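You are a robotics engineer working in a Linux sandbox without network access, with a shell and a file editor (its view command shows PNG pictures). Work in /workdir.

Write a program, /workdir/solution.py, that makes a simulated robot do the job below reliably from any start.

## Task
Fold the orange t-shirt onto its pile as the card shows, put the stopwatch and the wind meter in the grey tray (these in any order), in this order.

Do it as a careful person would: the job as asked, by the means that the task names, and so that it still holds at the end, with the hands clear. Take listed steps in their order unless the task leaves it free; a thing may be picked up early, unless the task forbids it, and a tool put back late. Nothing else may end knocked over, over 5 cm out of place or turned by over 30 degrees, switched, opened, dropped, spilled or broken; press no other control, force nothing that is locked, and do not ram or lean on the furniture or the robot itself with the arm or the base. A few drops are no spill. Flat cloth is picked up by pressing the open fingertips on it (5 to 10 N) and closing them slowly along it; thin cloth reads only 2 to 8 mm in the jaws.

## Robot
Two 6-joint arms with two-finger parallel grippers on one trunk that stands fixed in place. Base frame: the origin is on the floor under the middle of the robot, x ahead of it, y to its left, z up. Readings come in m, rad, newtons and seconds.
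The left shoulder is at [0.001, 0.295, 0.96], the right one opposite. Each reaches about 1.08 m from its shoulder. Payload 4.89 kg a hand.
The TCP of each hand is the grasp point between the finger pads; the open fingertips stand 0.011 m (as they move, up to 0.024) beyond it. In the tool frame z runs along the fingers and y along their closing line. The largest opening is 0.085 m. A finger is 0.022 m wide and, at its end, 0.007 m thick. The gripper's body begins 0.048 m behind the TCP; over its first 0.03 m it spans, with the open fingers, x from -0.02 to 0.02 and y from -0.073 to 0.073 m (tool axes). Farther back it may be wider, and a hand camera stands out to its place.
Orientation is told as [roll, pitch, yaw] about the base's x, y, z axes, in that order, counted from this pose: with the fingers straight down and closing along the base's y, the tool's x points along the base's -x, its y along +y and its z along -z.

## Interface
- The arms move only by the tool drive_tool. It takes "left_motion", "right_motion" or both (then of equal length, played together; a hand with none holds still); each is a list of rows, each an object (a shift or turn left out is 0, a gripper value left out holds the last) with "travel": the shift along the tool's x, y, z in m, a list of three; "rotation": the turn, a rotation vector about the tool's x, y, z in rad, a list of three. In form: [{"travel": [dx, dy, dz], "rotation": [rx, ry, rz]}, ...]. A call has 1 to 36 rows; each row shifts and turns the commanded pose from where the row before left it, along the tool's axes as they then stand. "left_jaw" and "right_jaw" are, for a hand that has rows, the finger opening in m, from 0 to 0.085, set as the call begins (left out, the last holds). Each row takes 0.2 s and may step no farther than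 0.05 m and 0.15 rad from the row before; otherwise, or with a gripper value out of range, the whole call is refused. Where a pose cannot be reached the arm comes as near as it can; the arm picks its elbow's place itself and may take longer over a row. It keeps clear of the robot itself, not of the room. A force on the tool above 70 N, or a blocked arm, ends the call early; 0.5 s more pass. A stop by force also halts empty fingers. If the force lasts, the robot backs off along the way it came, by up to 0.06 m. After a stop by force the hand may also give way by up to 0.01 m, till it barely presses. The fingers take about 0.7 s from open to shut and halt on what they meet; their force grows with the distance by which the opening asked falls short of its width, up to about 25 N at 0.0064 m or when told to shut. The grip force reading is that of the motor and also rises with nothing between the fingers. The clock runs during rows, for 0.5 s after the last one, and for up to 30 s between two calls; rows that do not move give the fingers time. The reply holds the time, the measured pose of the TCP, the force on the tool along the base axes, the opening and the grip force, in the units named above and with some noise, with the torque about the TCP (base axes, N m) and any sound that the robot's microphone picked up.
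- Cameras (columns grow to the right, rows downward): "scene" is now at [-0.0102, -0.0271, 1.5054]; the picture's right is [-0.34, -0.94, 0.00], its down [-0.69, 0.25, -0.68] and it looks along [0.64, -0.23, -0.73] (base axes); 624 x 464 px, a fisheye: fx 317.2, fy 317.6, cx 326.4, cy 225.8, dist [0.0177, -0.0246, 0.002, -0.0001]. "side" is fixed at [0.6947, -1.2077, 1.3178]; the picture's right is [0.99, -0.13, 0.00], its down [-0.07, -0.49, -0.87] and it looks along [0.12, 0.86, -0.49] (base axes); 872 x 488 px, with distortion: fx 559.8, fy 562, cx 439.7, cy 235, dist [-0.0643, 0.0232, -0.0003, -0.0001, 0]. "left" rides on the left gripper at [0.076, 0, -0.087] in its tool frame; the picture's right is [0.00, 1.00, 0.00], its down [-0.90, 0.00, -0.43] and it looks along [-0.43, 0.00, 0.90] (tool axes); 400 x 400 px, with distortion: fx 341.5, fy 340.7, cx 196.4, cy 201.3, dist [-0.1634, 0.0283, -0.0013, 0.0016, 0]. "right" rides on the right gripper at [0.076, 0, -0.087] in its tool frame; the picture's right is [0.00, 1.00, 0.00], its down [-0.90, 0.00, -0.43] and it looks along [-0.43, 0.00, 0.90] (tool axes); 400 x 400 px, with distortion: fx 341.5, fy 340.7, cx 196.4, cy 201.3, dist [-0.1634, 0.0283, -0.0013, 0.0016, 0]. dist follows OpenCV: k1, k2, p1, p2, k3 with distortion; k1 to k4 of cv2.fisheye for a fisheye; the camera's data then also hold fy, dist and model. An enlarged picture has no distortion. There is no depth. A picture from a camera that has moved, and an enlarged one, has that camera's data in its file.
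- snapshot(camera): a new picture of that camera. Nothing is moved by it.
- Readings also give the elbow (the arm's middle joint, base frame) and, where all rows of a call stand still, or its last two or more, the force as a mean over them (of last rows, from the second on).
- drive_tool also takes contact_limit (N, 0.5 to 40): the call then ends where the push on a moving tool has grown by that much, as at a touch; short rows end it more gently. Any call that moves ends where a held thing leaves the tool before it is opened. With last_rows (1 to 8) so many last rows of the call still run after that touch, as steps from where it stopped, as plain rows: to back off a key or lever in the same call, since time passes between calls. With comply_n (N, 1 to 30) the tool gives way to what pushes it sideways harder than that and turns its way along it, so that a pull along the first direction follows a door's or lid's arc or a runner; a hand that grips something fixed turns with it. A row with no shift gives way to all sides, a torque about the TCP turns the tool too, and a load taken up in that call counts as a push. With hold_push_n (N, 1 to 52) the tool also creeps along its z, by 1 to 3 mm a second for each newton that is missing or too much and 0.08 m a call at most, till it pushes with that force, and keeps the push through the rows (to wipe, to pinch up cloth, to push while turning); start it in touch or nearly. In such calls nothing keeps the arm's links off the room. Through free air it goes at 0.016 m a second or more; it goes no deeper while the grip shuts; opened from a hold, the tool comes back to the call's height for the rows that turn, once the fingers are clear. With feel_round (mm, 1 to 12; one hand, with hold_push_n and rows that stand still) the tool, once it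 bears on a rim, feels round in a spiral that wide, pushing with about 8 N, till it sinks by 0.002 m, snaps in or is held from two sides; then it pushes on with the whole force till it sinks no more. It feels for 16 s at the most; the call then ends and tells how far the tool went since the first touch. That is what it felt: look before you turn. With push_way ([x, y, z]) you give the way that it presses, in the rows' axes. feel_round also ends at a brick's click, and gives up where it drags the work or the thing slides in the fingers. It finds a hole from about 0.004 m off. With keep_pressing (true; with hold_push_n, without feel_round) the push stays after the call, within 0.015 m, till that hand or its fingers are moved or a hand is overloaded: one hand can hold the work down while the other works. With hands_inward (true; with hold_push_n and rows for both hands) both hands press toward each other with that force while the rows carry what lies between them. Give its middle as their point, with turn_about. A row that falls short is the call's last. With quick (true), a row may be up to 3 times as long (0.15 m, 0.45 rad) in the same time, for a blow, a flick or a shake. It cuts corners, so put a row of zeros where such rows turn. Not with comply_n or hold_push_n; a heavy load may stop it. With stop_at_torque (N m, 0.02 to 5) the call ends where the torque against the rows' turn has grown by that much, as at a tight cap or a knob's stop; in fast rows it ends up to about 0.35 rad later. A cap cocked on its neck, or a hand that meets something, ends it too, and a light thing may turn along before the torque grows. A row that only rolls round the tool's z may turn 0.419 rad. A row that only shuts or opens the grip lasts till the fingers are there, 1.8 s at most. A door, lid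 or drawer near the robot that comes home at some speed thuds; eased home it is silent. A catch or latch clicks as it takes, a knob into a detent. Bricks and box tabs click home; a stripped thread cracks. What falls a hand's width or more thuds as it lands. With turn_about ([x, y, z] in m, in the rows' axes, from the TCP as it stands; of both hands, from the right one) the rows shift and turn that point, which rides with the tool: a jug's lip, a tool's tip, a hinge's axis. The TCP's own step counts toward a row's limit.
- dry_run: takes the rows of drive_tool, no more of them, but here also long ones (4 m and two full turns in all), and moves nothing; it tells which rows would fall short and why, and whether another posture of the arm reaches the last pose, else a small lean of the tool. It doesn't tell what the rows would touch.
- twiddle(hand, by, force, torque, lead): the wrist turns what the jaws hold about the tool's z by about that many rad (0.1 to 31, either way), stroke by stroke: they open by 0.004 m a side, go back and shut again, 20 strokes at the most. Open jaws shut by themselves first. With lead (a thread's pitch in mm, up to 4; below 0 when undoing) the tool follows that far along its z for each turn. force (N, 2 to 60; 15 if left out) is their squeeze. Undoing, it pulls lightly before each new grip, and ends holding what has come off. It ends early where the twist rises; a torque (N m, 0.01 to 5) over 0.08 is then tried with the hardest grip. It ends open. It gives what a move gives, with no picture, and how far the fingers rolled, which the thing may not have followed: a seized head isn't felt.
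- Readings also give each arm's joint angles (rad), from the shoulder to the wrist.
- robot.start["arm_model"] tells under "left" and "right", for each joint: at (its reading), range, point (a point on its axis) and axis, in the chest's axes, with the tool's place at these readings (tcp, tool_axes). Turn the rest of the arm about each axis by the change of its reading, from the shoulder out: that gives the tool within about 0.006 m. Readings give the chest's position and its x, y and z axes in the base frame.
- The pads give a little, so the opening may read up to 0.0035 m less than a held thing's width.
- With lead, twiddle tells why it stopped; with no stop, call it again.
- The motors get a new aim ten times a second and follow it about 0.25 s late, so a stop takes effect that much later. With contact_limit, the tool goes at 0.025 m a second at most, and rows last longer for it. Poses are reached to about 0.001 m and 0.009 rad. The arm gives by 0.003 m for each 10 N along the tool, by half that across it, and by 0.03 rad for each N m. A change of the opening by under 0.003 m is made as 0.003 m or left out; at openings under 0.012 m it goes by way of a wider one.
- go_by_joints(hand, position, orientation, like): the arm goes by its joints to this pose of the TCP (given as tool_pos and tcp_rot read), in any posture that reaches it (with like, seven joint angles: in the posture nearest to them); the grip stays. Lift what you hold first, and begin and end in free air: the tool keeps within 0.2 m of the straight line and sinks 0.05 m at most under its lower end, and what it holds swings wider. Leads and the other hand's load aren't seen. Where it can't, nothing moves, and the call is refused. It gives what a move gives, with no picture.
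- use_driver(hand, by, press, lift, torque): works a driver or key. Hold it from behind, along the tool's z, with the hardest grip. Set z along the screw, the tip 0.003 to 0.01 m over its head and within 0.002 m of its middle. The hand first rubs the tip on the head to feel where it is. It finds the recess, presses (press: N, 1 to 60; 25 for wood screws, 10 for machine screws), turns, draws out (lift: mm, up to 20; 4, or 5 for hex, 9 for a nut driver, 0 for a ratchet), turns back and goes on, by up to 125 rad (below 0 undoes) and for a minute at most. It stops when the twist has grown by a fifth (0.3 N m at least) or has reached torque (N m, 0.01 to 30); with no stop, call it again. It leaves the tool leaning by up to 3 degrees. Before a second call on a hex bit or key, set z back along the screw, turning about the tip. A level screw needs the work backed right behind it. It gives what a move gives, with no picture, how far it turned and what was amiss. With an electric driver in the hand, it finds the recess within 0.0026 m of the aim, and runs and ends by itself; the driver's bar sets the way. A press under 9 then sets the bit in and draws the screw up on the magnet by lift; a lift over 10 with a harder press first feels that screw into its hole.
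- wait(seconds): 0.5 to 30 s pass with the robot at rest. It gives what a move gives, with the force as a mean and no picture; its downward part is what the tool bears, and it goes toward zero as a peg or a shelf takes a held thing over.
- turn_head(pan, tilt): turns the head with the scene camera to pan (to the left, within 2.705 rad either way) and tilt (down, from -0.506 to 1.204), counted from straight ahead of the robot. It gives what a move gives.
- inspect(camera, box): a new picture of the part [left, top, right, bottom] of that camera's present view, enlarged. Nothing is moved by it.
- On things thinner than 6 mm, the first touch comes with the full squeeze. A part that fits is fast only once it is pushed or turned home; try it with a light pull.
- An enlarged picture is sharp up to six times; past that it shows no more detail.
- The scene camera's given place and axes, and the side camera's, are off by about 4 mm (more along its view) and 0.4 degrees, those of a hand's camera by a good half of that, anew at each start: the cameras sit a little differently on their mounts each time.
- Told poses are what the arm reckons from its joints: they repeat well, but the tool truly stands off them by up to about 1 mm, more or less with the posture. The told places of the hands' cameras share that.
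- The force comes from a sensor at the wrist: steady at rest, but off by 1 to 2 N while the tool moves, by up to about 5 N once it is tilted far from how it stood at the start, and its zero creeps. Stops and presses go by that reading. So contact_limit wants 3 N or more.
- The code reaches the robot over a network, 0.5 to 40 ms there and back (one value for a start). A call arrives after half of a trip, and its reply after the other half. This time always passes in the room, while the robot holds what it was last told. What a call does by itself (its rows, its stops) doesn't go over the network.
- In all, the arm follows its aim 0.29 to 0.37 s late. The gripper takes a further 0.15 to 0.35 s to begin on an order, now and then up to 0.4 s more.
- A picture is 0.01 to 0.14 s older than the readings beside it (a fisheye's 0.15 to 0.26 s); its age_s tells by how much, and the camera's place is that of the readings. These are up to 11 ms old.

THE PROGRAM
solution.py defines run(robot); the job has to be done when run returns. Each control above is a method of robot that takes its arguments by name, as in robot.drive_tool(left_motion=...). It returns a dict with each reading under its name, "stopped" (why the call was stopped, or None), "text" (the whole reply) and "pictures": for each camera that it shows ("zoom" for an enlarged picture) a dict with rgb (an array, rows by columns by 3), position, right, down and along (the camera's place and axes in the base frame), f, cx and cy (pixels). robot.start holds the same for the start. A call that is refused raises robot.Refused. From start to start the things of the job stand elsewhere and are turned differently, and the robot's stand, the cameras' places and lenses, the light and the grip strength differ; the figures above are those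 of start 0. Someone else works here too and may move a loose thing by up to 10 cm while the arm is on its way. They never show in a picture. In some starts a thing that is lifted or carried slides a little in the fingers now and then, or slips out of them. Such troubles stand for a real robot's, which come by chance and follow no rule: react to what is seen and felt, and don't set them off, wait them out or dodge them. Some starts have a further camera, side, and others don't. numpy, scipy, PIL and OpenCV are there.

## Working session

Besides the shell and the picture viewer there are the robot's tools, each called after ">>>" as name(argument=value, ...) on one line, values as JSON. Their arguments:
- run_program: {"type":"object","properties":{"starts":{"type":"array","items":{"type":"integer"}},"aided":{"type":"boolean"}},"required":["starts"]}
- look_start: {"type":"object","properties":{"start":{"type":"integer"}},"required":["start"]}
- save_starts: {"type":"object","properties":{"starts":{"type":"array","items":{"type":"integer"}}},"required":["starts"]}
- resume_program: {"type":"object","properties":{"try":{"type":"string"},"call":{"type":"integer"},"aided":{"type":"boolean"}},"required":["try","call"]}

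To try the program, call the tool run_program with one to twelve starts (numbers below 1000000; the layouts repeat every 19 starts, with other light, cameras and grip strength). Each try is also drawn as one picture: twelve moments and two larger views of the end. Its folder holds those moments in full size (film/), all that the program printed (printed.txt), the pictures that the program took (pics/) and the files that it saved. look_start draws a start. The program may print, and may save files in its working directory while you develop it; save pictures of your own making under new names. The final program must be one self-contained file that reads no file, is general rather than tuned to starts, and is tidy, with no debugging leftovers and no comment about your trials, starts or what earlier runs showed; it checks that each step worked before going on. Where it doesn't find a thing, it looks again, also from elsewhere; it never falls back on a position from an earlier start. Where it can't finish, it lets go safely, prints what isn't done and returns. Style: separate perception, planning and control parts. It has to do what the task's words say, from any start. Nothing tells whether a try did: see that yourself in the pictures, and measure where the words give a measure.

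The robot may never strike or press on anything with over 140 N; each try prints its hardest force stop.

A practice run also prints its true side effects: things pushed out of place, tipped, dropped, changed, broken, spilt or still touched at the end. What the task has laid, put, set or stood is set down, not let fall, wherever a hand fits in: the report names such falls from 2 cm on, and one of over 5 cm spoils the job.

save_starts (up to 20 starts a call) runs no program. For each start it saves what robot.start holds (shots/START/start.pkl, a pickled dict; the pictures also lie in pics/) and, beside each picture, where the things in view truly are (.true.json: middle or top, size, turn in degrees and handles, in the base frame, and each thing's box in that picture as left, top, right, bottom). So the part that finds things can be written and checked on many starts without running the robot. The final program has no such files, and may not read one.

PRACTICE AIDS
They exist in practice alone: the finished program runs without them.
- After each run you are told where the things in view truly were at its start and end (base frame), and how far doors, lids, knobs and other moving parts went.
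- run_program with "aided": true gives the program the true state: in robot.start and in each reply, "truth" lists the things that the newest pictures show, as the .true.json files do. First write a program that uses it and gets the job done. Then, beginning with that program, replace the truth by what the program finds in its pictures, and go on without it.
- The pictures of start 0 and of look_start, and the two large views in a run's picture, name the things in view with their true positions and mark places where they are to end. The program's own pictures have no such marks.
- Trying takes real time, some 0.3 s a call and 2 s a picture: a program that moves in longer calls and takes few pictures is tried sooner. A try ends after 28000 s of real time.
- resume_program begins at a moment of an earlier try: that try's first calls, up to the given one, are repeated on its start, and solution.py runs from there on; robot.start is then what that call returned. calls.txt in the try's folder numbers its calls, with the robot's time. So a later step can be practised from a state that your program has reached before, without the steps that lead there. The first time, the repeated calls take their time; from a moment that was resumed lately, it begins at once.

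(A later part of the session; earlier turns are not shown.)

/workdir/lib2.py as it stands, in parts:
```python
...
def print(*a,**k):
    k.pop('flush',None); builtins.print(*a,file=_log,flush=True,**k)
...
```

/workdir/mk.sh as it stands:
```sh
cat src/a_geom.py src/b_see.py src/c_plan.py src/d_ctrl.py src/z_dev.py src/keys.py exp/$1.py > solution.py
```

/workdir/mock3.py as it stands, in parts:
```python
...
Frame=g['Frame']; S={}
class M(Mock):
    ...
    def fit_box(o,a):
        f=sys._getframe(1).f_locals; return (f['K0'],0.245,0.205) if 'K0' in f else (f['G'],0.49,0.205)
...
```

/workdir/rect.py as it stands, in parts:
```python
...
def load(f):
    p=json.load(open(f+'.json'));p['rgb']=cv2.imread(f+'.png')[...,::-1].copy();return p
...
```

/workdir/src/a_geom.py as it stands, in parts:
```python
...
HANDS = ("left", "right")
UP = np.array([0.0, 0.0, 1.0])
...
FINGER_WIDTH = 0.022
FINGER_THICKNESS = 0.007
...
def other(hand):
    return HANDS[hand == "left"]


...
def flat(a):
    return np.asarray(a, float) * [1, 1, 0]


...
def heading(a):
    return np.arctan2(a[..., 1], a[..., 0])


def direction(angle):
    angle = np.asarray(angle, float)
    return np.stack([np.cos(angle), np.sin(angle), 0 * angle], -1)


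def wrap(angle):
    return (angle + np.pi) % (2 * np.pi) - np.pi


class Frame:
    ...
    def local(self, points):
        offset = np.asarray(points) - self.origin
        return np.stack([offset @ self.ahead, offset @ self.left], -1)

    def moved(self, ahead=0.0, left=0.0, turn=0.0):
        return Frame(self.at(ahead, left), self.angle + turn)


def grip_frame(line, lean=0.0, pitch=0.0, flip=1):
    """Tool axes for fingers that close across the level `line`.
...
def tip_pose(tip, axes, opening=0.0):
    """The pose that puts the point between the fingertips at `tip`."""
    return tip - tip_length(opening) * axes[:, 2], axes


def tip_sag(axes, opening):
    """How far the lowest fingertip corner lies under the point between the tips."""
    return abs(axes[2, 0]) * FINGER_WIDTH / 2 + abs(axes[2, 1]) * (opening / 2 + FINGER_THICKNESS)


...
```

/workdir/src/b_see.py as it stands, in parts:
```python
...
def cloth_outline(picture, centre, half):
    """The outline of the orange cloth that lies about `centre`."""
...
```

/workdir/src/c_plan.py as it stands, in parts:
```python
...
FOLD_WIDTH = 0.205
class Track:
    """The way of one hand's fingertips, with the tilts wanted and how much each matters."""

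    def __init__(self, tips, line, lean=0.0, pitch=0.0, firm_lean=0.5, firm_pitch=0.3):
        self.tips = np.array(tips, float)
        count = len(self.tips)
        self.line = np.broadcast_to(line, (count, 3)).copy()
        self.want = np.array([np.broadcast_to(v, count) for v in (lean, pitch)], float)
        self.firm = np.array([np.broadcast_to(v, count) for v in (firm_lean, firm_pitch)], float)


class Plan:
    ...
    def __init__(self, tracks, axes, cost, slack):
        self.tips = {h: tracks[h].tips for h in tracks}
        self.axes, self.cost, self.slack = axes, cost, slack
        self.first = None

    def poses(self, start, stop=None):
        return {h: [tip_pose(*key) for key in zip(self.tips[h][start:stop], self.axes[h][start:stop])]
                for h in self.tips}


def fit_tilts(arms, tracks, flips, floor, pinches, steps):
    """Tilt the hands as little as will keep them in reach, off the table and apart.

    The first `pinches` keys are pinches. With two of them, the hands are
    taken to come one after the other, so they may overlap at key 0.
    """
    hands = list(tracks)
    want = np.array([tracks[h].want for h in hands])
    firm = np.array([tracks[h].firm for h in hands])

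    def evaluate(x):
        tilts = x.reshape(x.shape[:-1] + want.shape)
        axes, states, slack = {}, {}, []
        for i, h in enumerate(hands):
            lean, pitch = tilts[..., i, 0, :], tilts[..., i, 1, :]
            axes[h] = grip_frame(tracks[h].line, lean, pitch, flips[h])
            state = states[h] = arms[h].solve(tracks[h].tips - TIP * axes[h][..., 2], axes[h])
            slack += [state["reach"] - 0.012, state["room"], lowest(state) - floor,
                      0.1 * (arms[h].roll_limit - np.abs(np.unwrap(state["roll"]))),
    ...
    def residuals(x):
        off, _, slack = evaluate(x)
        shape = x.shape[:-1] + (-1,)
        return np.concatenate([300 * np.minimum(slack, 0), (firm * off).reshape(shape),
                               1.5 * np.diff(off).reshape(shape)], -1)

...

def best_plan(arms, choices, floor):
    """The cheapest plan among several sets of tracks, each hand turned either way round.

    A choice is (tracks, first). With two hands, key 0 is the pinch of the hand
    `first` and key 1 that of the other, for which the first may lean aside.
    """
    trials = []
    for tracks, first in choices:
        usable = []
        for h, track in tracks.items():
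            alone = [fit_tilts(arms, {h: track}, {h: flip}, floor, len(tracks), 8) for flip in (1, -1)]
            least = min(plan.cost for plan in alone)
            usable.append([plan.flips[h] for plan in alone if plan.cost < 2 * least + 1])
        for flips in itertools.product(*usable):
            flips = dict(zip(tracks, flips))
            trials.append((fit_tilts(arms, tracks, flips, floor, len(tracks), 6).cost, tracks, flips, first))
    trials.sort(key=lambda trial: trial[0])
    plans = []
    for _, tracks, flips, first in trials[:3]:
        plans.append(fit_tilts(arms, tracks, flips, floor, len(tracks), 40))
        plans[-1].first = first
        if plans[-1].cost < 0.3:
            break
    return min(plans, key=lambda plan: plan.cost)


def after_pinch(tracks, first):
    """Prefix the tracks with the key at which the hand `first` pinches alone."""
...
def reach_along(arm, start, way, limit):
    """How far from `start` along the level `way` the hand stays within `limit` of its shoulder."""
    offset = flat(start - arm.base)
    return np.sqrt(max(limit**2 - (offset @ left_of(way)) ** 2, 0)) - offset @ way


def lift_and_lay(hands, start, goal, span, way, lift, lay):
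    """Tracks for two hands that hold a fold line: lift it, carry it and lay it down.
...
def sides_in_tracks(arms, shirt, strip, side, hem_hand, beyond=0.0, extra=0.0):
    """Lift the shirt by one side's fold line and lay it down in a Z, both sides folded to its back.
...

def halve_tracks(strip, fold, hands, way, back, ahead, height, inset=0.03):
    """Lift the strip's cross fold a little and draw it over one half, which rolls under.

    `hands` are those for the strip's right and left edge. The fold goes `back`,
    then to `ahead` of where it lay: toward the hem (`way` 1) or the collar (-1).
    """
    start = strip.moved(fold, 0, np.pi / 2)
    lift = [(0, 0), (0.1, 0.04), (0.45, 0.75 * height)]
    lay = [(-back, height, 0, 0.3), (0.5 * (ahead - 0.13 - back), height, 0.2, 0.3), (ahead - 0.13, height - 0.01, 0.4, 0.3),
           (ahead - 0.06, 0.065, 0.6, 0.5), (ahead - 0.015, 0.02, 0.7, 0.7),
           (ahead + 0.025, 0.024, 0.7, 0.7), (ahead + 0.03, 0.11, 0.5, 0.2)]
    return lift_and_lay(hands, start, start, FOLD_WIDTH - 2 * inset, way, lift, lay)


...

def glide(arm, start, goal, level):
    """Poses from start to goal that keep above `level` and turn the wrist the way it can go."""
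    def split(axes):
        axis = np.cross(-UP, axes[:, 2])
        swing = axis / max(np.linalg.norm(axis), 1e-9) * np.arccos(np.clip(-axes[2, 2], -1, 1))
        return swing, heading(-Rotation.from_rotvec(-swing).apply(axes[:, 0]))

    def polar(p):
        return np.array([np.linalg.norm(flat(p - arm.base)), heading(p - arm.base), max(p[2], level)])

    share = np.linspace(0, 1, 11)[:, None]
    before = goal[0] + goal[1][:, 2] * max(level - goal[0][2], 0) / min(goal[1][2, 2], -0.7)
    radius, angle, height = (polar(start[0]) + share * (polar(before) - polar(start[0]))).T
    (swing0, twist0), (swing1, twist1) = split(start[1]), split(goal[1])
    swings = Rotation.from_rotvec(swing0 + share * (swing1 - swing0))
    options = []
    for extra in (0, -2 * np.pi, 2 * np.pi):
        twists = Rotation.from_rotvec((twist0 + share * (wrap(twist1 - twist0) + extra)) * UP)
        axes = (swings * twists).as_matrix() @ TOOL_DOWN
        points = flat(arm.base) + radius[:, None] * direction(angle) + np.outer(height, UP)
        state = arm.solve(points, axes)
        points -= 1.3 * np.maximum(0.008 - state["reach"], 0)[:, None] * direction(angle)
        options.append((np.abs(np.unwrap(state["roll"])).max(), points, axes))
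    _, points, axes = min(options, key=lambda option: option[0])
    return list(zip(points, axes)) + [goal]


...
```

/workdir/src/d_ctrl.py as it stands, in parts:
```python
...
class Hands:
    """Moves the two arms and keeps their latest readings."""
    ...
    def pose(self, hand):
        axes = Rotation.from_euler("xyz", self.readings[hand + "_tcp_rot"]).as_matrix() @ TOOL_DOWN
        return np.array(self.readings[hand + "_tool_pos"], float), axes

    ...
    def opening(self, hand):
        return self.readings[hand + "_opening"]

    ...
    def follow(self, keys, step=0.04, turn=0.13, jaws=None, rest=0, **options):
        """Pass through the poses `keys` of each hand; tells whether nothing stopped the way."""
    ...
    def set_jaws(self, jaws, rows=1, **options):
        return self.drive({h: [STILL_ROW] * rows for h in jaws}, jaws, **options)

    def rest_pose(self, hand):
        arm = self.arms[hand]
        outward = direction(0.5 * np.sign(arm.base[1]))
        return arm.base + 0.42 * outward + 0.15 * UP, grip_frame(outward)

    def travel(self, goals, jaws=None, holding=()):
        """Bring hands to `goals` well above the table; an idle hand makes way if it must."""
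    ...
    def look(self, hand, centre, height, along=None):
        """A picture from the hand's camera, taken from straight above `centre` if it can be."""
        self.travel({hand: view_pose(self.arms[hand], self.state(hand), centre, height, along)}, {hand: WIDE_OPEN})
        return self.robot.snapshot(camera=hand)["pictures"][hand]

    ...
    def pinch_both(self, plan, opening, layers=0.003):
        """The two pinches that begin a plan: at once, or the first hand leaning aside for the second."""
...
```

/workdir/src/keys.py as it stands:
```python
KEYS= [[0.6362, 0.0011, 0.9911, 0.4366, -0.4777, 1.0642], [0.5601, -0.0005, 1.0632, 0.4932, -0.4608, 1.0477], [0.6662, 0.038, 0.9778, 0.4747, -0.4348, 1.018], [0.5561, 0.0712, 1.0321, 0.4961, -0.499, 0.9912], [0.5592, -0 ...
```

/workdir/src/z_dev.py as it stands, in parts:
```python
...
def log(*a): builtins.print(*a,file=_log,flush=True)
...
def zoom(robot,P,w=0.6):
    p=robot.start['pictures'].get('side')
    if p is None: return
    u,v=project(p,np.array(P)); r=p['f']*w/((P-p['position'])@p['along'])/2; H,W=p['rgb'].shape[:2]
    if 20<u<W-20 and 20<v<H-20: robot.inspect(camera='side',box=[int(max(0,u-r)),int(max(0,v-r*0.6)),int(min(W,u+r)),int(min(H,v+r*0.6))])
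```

View /tmp/s.png

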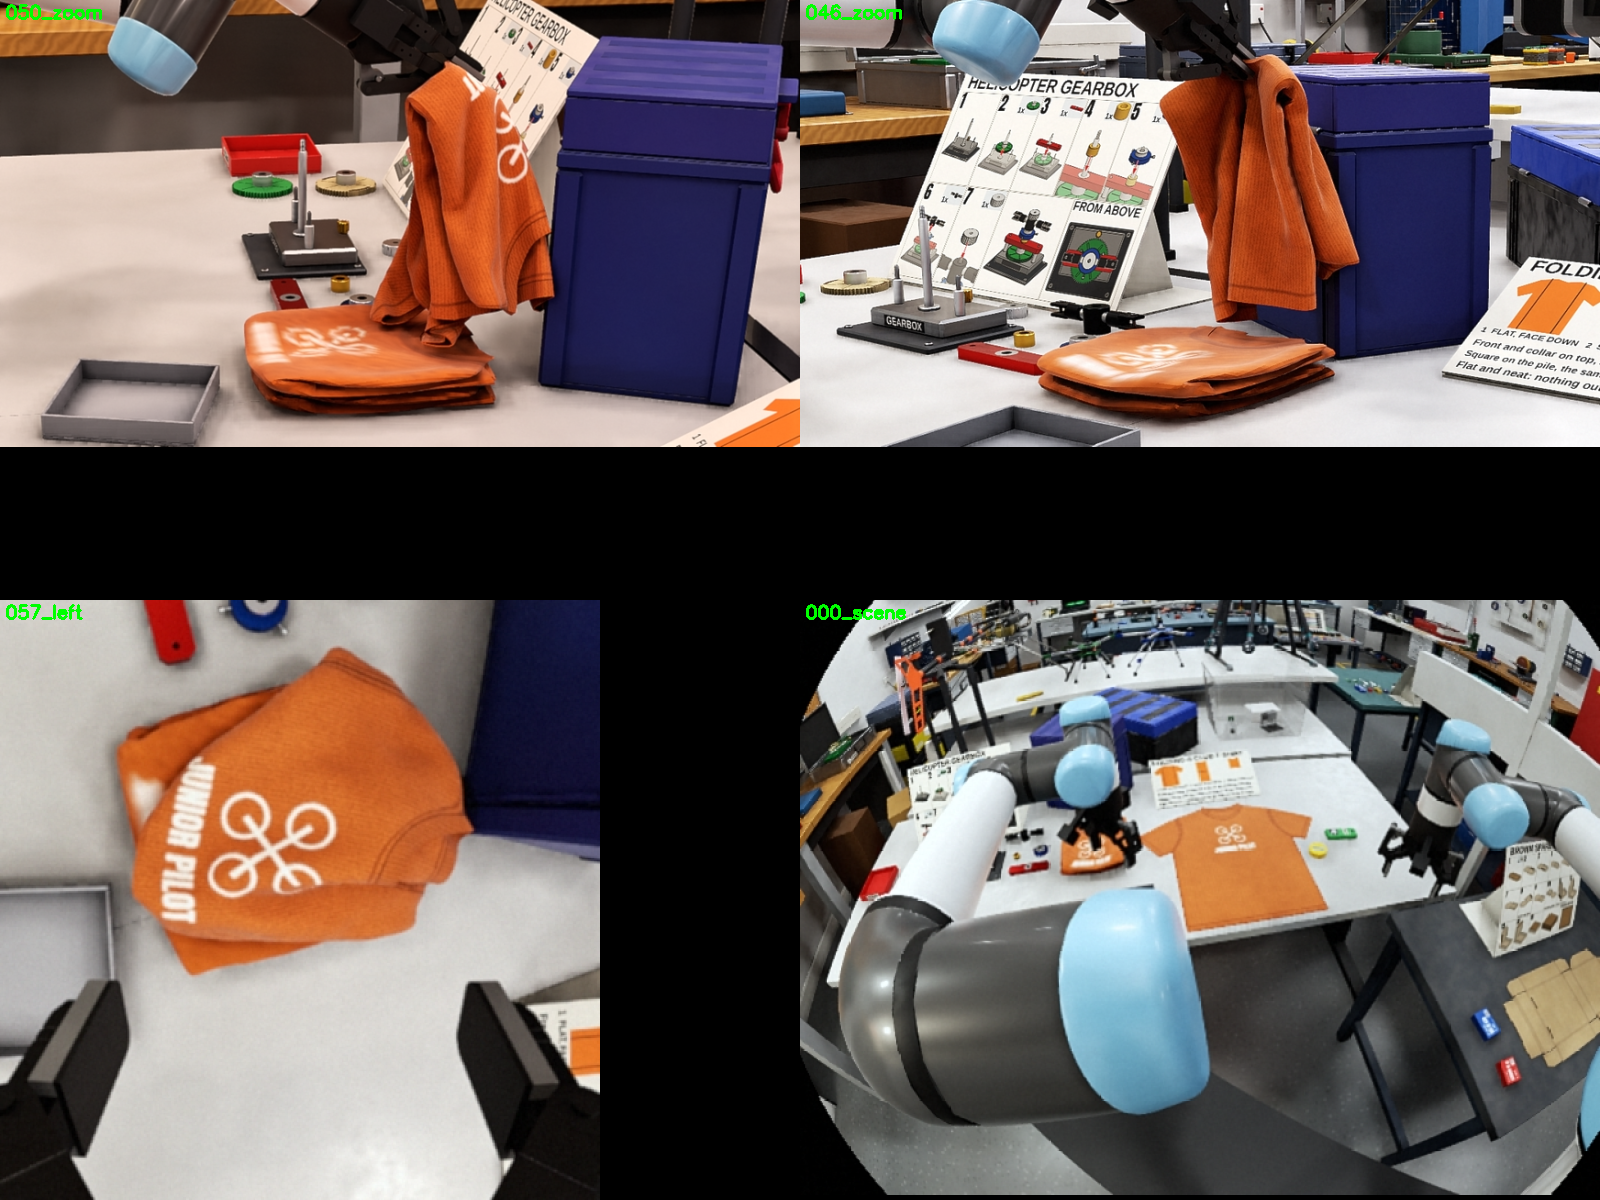

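```bash
cd /workdir; python3 - <<'E'
import json,numpy as np
A=[];b=[]
for f,(u,v),dy in [('runs/011_start0/pics/050_zoom',(330,150.4),0.23),('runs/011_start17/pics/046_zoom',(132,224.5),0.33)]:
    j=json.load(open(f+'.json')); d=np.array(j['along'])+np.array(j['right'])*(u-j['cx'])/j['f']+np.array(j['down'])*(v-j['cy'])/j['f']; d/=np.linalg.norm(d); M=np.eye(3)-np.outer(d,d); A.append(M); b.append(M@(np.array(j['position'])+[0,dy,0]))
print(np.linalg.lstsq(np.vstack(A),np.hstack(b),rcond=None)[0])
E
cat mock.py | head -40
```

```text
[0.96228171 0.78758452 0.88381584]
"""kinematic stand-in for the robot, to catch program errors before a slow run"""
import pickle,json,sys,numpy as np,glob
from scipy.spatial.transform import Rotation as Rot
R0=np.diag([-1.,1.,-1.])
class Mock:
    class Refused(Exception): pass
    def __init__(s,k):
        s.start=pickle.load(open(f'/workdir/shots/{k}/start.pkl','rb')); s.st=dict(s.start)
        s.start['truth']=[t for f in glob.glob(f'/workdir/shots/{k}/pics/*.true.json') for t in json.load(open(f))['things']]
    def drive_tool(s,**a):
        n=0
        for h in('left','right'):
            rows=a.get(h+'_motion')
            if not rows: continue
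            n=len(rows); assert n<=36
            p=np.array(s.st[h+'_tool_pos']);R=Rot.from_euler('xyz',s.st[h+'_tcp_rot']).as_matrix()@R0
            for r in rows:
                t=np.array(r.get('travel',[0,0,0.]));w=np.array(r.get('rotation',[0,0,0.])); k=3 if a.get('quick') else 1
                assert np.linalg.norm(t)<=0.05*k and np.linalg.norm(w)<=0.15*k,(t,w)
                p=p+R@t;R=R@Rot.from_rotvec(w).as_matrix()
            s.st[h+'_tool_pos']=p.round(4).tolist();s.st[h+'_tcp_rot']=Rot.from_matrix(R@R0).as_euler('xyz').round(3).tolist()
            if h+'_jaw' in a: s.st[h+'_opening']=max(a[h+'_jaw'],0.004)
        s.st['time_s']+=0.5+0.2*n
        return dict(s.st)
    def snapshot(s,camera): return dict(s.st,truth=s.start['truth'])
    def inspect(s,camera,box): return dict(s.st,truth=s.start['truth'])
if __name__=='__main__':
    import os; os.makedirs('/tmp/m',exist_ok=True); os.chdir('/tmp/m')
    g={}; exec(compile(open('/workdir/solution.py').read(),'solution.py','exec'),g)
    for k in sys.argv[1:]: g['run'](Mock(int(k)))
```

```bash
cd /workdir; cp src/c_plan.py src/old_c_plan_U8.py; python3 - <<'E'
import re
s=open('src/c_plan.py').read()
s=s.replace('''    def __init__(self, tips, line, lean=0.0, pitch=0.0, firm_lean=0.5, firm_pitch=0.3):
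        self.tips = np.array(tips, float)
''','''    def __init__(self, tips, line, lean=0.0, pitch=0.0, firm_lean=0.5, firm_pitch=0.3, steady=(1.5, 1.5)):
        self.tips, self.steady = np.array(tips, float), steady
''')
s=s.replace('''    firm = np.array([tracks[h].firm for h in hands])
''','''    firm = np.array([tracks[h].firm for h in hands])
    steady = np.array([tracks[h].steady for h in hands])[..., None]
''')
s=s.replace("1.5 * np.diff(off).reshape(shape)","(steady * np.diff(off)).reshape(shape)")
s=s.replace('''        usable = []
        for h, track in tracks.items():
            alone = [fit_tilts(arms, {h: track}, {h: flip}, floor, len(tracks), 8)''','''        usable = []
        for h, track in tracks.items():
            alone = [fit_tilts(arms, {h: track}, {h: flip}, floor, pinches, 8)''')
s=s.replace("floor, len(tracks), 6)","floor, pinches, 6)").replace("floor, len(tracks), 40)","floor, pinches, 40)").replace("def best_plan(arms, choices, floor):","def best_plan(arms, choices, floor, pinches=2):")
a=s.index('def halve_tracks'); b=s.index('def glide')
s=s[:a]+'''def halve_tracks(strip, fold, hands, back, height, inset=0.03, run=0.0):
    """Lift the strip's cross fold till the hem barely touches, and draw it toward the hem, which turns under.

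    `hands` are those for the strip's right and left edge. The fold first goes `back` toward the collar.
    """
    start = strip.moved(fold, 0, np.pi / 2)
    lift = [(0, 0), (0.1, 0.05), (0.55, 0.75 * height)]
    lay = [(0, height, 0, 0.3), (0.08 + run, height, 0.2, 0.3), (0.14 + run, height - 0.03, 0.35, 0.3),
           (0.21 + run, 0.105, 0.5, 0.3), (0.27 + run, 0.055, 0.6, 0.5), (0.3 + run, 0.02, 0.7, 0.7),
           (0.34 + run, 0.024, 0.7, 0.7), (0.345 + run, 0.11, 0.5, 0.2)]
    return lift_and_lay(hands, start, start.moved(0, -back), FOLD_WIDTH - 0.015 - 2 * inset, 1, lift, lay)


def scoop_pose(point, axes, opening):
    """The pose of a leaning hand whose lower fingertip is at `point`."""
    upward = axes[:, 1] * np.sign(axes[2, 1])
    middle = point + (opening / 2 + FINGER_THICKNESS) * upward + abs(axes[2, 0]) * FINGER_WIDTH / 2 * UP
    return tip_pose(middle, axes, opening)


def sling_tracks(packet, goal, middle, half, rise, slack, lean, height):
    """Two hands carry the packet by its side edges, sagging between them."""
    turn = wrap(goal.angle - packet.angle)
    keys = [(0, 0.012, 0, 0), (0, 0.04, 1, 0), (0.03, height, 1, 0), (0.5, height, 1, 0), (1, height, 1, 0),
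            (1, rise + 0.04, 1, 0), (1, rise + 0.012, 0, 0), (1, rise + 0.016, 0, 0.04), (1, rise + 0.1, 0, 0.05)]
    tracks = {}
    for h, sign in zip(HANDS, (1, -1)):
        frames = [Frame(packet.origin + share * (goal.origin - packet.origin), packet.angle + share * turn)
                  for share, *_ in keys]
        tips = [f.at(middle, sign * (half - slack * sag + out), z) for f, (_, z, sag, out) in zip(frames, keys)]
        tracks[h] = Track(tips, [f.ahead for f in frames], -sign * lean, 0, 2, 0.3, (3, 40))
    return tracks


def drag_track(packet, goal, middle, half, rise, lean, height):
    """One hand draws the packet by its left edge up onto the pile."""
    tips = [packet.at(middle, half, 0.012), packet.at(middle, half - 0.003, 0.05),
            packet.at(middle, half + 0.01, height), goal.at(middle, half - 0.16, height),
            goal.at(middle, half - 0.07, height - 0.005), goal.at(middle, half - 0.02, rise + 0.03),
            goal.at(middle, half, rise + 0.012), goal.at(middle, half + 0.04, rise + 0.016),
            goal.at(middle, half + 0.05, rise + 0.1)]
    lines = direction(packet.angle + np.r_[0, 0, 0.2, 0.7, [1] * 5] * wrap(goal.angle - packet.angle))
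    return Track(tips, lines, -lean, 0, 2, 0.3, (3, 40))


def slide_track(frames, place, angle):
    """Open fingertips press on a place of the packet and take it through `frames`."""
    return Track([f.at(*place, 0.01) for f in frames], direction([f.angle + angle for f in frames]),
                 0, 0, 30, 0.4, (1.5, 1.5))


'''+s[b:]
open('src/c_plan.py','w').write(s)
E
cat > exp/e9.py <<'E'
V={0:(-1,0.19,0.04,'T2',0.008),1:(-1,0.205,0.04,'T2',0.016),2:(-1,0.22,0.04,'T2',0.008),3:(-1,0.19,0.1,'T1',0.10),9:(-1,0.205,0.1,'T1',0.08),5:(1,0.205,0.04,'T1',0.10),
   4:(1,0.205,0.04,'T2',0.003),17:(1,0.22,0.1,'T1',0.12),6:(1,0.205,0.1,'T2',0.012),13:(1,0.205,0.04,'T1',0.10),11:(1,0.22,0.04,'T1',0.12),8:(1,0.212,0.1,'T1',0.08)}
def which(robot):
    key=np.array(robot.start['left_tool_pos']+robot.start['right_tool_pos'])
    return int(np.argmin(np.abs(np.array(KEYS)-key).sum(1)))
def shift_thing(b,h,t,to,yaw_to):
    c=np.array(t['centre']); yaw=np.radians(t['yaw']+90); head=heading(c-b.arms[h].base)
    if t['name']=='stopwatch': yaw=head
    yaw=head+(yaw-head+np.pi/2)%np.pi-np.pi/2
    g=(np.array([c[0],c[1],0.758]),grip_frame(direction(yaw))); y2=grip_frame(direction(yaw+(yaw_to-yaw+np.pi/2)%np.pi-np.pi/2))
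    b.travel({h:(g[0]+0.006*UP,g[1])},{h:0.08}); b.set_jaws({h:0.0},3); p=np.array([to[0],to[1],0.765])
    b.travel({h:(p,y2)}); b.set_jaws({h:0.08},2); b.follow({h:[(p+0.08*UP,y2)]})
def widths(F,o,L):
    x,y=F.local(o).T; r=[]
    for e in np.linspace(0.03,L-0.04,5):
        m=abs(x-e)<0.008
        if m.any(): r.append((round(float(y[m].min()),3),round(float(y[m].max()),3)))
    return r
def measure(b,h,K0,tag,z=0.012):
    c=K0.at(0.125,0,z); o=cloth_outline(b.look(h,c,0.36),c,0.22); o[:,2]=0.74; zoom(b.robot,c,0.4)
    K,L,W=fit_box(o,K0.angle); log(tag,'L %.3f W %.3f'%(L,W),K0.local(K.origin).round(3),'turn %.1f'%np.degrees(K.angle-K0.angle),widths(K,o,L))
    return K,L,W
def scoop(b,pts,Rs,op=0.05):
    at=lambda o,x:{h:scoop_pose(pts[h][0]+x*pts[h][1],Rs[h],o) for h in pts}; L=lambda d:{h:[d[h]] for h in d}
    g=at(op,-0.02)
    if len(g)==1: g['right']=b.rest_pose('right')
    b.travel(g,{h:op for h in pts}); b.follow(L(at(op,0.012)),0.015)
    for o in(op*0.66,op*0.4): b.follow(L(at(o,0.012)),jaws={h:o for h in pts},rest=1)
    b.follow(L(at(0.012,0.012)),jaws={h:0.0 for h in pts},rest=1); log('GRIP ',[b.opening(h) for h in pts])
def main(robot):
    b=Hands(robot); b.table=0.74; k=which(robot); side,H,step,mode,par=V[k]; log(k,V[k]); arms=b.arms
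    th={t['name']:t for t in robot.start['truth']}; t=th['orange t-shirt']; c=np.array(t['own_corners']); hem=(c[0]+c[1])/2; hem[2]=0.74
    S=Frame(hem,heading(np.array(t['neck'])-hem)); diag=abs(S.angle)>0.3
    phi,cu,cv,hh=(88,0.09,-0.29,'right') if diag else (0,0.0,0.055,'left')
    G=S.moved(cu,cv,np.radians(phi)); th_=other(hh)
    ns=sorted(('stopwatch','wind meter'),key=lambda n:np.array(th[n]['centre'])@S.ahead)
    for n,o in zip(ns,ns[::-1]):
        u,v=S.local(th[n]['centre'])
        if diag and v>-0.37 and u<0.27:
            to=max([S.at(0.05,0.52),S.at(0.15,0.52)],key=lambda p:np.linalg.norm(flat(p-th[o]['centre'])))
            shift_thing(b,'left',th[n],to,S.angle+np.pi/2); th[n]['centre']=to
    P=best_plan(arms,[after_pinch(sides_in_tracks(arms,S,G,side,hh,0.025,0.005),hh)],0.75)
    b.pinch_both(P,0.036); b.follow(P.poses(2,8),0.04,rest=2); c=G.at(0.25,0,0.005)
    b.follow(P.poses(8,12),0.03); b.follow(P.poses(12,16),0.025)
    b.set_jaws({h:0.018 for h in HANDS}); b.follow(P.poses(16))
    o=cloth_outline(b.look(th_,c,0.5,G.ahead),c,0.33); o[:,2]=0.74
    F,L,W=fit_box(o,G.angle); log('STRIP L %.3f W %.3f'%(L,W),G.local(F.origin).round(3),'turn %.1f'%np.degrees(F.angle-G.angle),widths(G,o,L))
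    fold=0.228
    if diag: hands,back=HANDS,0.13
    else: hands=HANDS[::-1]; back=min(0.13,reach_along(arms['left'],F.at(fold,0.065),F.ahead,1.075))
    P=best_plan(arms,[after_pinch(halve_tracks(F,fold,hands,back,H),f) for f in ('right',)],0.755)
    K0=F.moved(fold+back-0.315); log('WAVE back %.3f'%back)
    b.pinch_both(P,0.036,0.006)
    b.follow(P.poses(2,5),0.03); zoom(robot,F.at(fold+back,0,0.1),0.6)
    if step>0.05: b.follow(P.poses(5,8),step,0.3,quick=True)
    else: b.follow(P.poses(5,8),step)
    b.follow(P.poses(8,10),0.025)
    b.set_jaws({h:0.024 for h in HANDS}); b.follow(P.poses(10),0.025)
    K,L,W=measure(b,'left',K0,'PACKET'); pile=S.moved(0.972-0.124-0.609,0.409); mid=0.13
    if mode=='T2':
        P=best_plan(arms,[(sling_tracks(K,pile,mid,W/2-0.017,0.042,par,0.8,0.13),None)],0.745,0)
        log('TILT ',np.degrees(P.tilts[:,:,[0,4,6]]).round().tolist())
        scoop(b,{h:(K.at(mid,s*W/2,0.0015),-s*K.left) for h,s in zip(HANDS,(1,-1))},{h:P.axes[h][0] for h in HANDS})
        b.follow(P.poses(1,3),0.015); zoom(robot,K.at(mid,0,0.09),0.5); b.follow(P.poses(3,5),0.025); b.follow(P.poses(5,7),0.012)
        b.set_jaws({h:0.025 for h in HANDS}); b.follow(P.poses(7),0.02)
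    else:
        T=pile.moved(-0.0,-(0.1075+0.09+W/2)); h='left' if diag else 'right'; place=(mid,0) if diag else (0.09,0)
        c0,c1=K.at(mid),T.at(mid); fr=[]
        for s in np.linspace(0,1,7):
            c=c0+s*(c1-c0); fr.append(Frame(c,K.angle+s*wrap(T.angle-K.angle)).moved(-mid))
        P=best_plan(arms,[({h:slide_track(fr,place,a)},h) for a in (0,np.pi/2)],0.75,7); op=0.08
        log('TILT ',np.degrees(P.tilts[:,:,[0,3,6]]).round().tolist())
        ps=[tip_pose(p+(tip_sag(R,op)-0.002)*UP,R,op) for p,R in zip(P.tips[h],P.axes[h])]
        b.travel({h:(ps[0][0]+0.025*UP,ps[0][1])},{h:op}); b.follow({h:ps[:1]},0.01); b.set_jaws({h:op},2,hold_push_n=4)
        dz=b.pose(h)[0][2]-ps[0][0][2]; log('PRESS dz %.4f'%dz); b.follow({h:[(p+dz*UP,R) for p,R in ps[1:]]},0.02,0.07)
        p,R=b.pose(h); b.follow({h:[(p+0.08*UP,R)]})
        K,L,W=measure(b,'left',T,'SLID '); h='left'
        P=best_plan(arms,[({h:drag_track(K,pile,mid,W/2-0.017,0.042,0.8,par)},h)],0.745,0)
        log('TILT ',np.degrees(P.tilts[:,:,[0,4,6]]).round().tolist())
        scoop(b,{h:(K.at(mid,W/2,0.0015),-K.left)},{h:P.axes[h][0]})
        b.follow(P.poses(1,4),0.02); zoom(robot,pile.at(mid,-0.1,0.05),0.55); b.follow(P.poses(4,7),0.015)
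        b.set_jaws({h:0.025}); b.follow(P.poses(7),0.02)
    measure(b,'left',pile,'PILED',0.055)
def run(robot):
    try: main(robot)
    except Exception:
        import traceback; log(traceback.format_exc())
E
sed -i "s/f=sys._getframe(1).f_locals; return .*/f=sys._getframe(1).f_locals; return (f['K0'],0.25,0.195) if 'K0' in f else (f['G'],0.49,0.19)/" mock3.py
sh mk.sh e9; time python3 mock3.py 0 3 5 4 17 6 13 8; grep -E "^(=====|PLAN|WARN|TILT|WAVE|Trace|  File|[A-Za-z]*Error|Trouble)" /tmp/m/log.txt
```

```text
===== 0
PLAN cost 0.70 slack -0.000 {'left': -1, 'right': 1} left cpu 7.8
PLAN cost 0.27 slack -0.000 {'right': 1, 'left': -1} right cpu 1.9
WAVE back 0.130
PLAN cost 0.06 slack -0.000 {'left': 1, 'right': 1} None cpu 0.3
TILT  [[[-46.0, -46.0, -46.0], [4.0, 4.0, 4.0]], [[46.0, 46.0, 46.0], [21.0, 21.0, 21.0]]]
===== 3
PLAN cost 0.71 slack -0.000 {'left': -1, 'right': 1} left cpu 8.2
PLAN cost 0.27 slack -0.000 {'right': 1, 'left': -1} right cpu 1.9
WAVE back 0.130
PLAN cost 0.00 slack -0.000 {'right': 1} right cpu 0.1
TILT  [[[-0.0, 0.0, 0.0], [1.0, 2.0, 4.0]]]
PLAN cost 0.02 slack -0.000 {'left': 1} left cpu 0.0
TILT  [[[-46.0, -46.0, -46.0], [12.0, 12.0, 12.0]]]
===== 5
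PLAN cost 0.45 slack -0.000 {'left': -1, 'right': 1} left cpu 4.6
PLAN cost 0.28 slack -0.000 {'right': 1, 'left': -1} right cpu 1.9
WAVE back 0.130
PLAN cost 0.00 slack -0.000 {'right': 1} right cpu 0.1
TILT  [[[-0.0, 0.0, 0.0], [1.0, 2.0, 4.0]]]
PLAN cost 0.02 slack -0.000 {'left': 1} left cpu 0.0
TILT  [[[-46.0, -46.0, -46.0], [12.0, 12.0, 12.0]]]
===== 4
PLAN cost 0.46 slack -0.000 {'left': -1, 'right': 1} left cpu 3.8
PLAN cost 0.42 slack -0.000 {'right': 1, 'left': -1} right cpu 3.4
WAVE back 0.128
PLAN cost 0.02 slack -0.000 {'left': 1, 'right': 1} None cpu 0.3
TILT  [[[-46.0, -46.0, -46.0], [3.0, 3.0, 3.0]], [[46.0, 46.0, 46.0], [14.0, 14.0, 14.0]]]
===== 17
PLAN cost 0.51 slack -0.000 {'left': -1, 'right': 1} left cpu 6.5
PLAN cost 4.80 slack -0.003 {'right': 1, 'left': -1} right cpu 2.1
WAVE back 0.094
PLAN cost 0.00 slack 0.011 {'right': 1} right cpu 0.0
TILT  [[[0.0, 0.0, 0.0], [0.0, 0.0, 0.0]]]
PLAN cost 0.14 slack -0.000 {'left': 1} left cpu 0.0
TILT  [[[-46.0, -46.0, -46.0], [33.0, 33.0, 33.0]]]
WARN left [0.003 0.771 0.776]
WARN left [0.003 0.767 0.775]
===== 6
PLAN cost 0.49 slack -0.000 {'left': -1, 'right': 1} left cpu 7.2
PLAN cost 4.46 slack -0.003 {'right': 1, 'left': -1} right cpu 3.2
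WAVE back 0.094
PLAN cost 0.01 slack -0.000 {'left': 1, 'right': 1} None cpu 0.4
TILT  [[[-46.0, -46.0, -46.0], [3.0, 3.0, 3.0]], [[46.0, 46.0, 46.0], [10.0, 10.0, 10.0]]]
===== 13
PLAN cost 0.60 slack -0.000 {'right': 1, 'left': 1} right cpu 5.6
PLAN cost 0.09 slack -0.000 {'left': 1, 'right': -1} right cpu 2.2
WAVE back 0.130
PLAN cost 0.00 slack 0.044 {'left': 1} left cpu 0.0
TILT  [[[0.0, 0.0, 0.0], [0.0, 0.0, 0.0]]]
PLAN cost 0.00 slack 0.023 {'left': 1} left cpu 0.0
TILT  [[[-46.0, -46.0, -46.0], [0.0, 0.0, 0.0]]]
===== 8
PLAN cost 0.63 slack -0.000 {'right': 1, 'left': 1} right cpu 8.1
PLAN cost 0.08 slack -0.000 {'left': 1, 'right': -1} right cpu 2.0
WAVE back 0.130
PLAN cost 0.00 slack 0.044 {'left': 1} left cpu 0.0
TILT  [[[0.0, 0.0, 0.0], [0.0, 0.0, 0.0]]]
PLAN cost 0.00 slack 0.023 {'left': 1} left cpu 0.0
TILT  [[[-46.0, -46.0, -46.0], [0.0, 0.0, 0.0]]]
real	0m39.120s
user	1m12.086s
sys	0m2.110s
```

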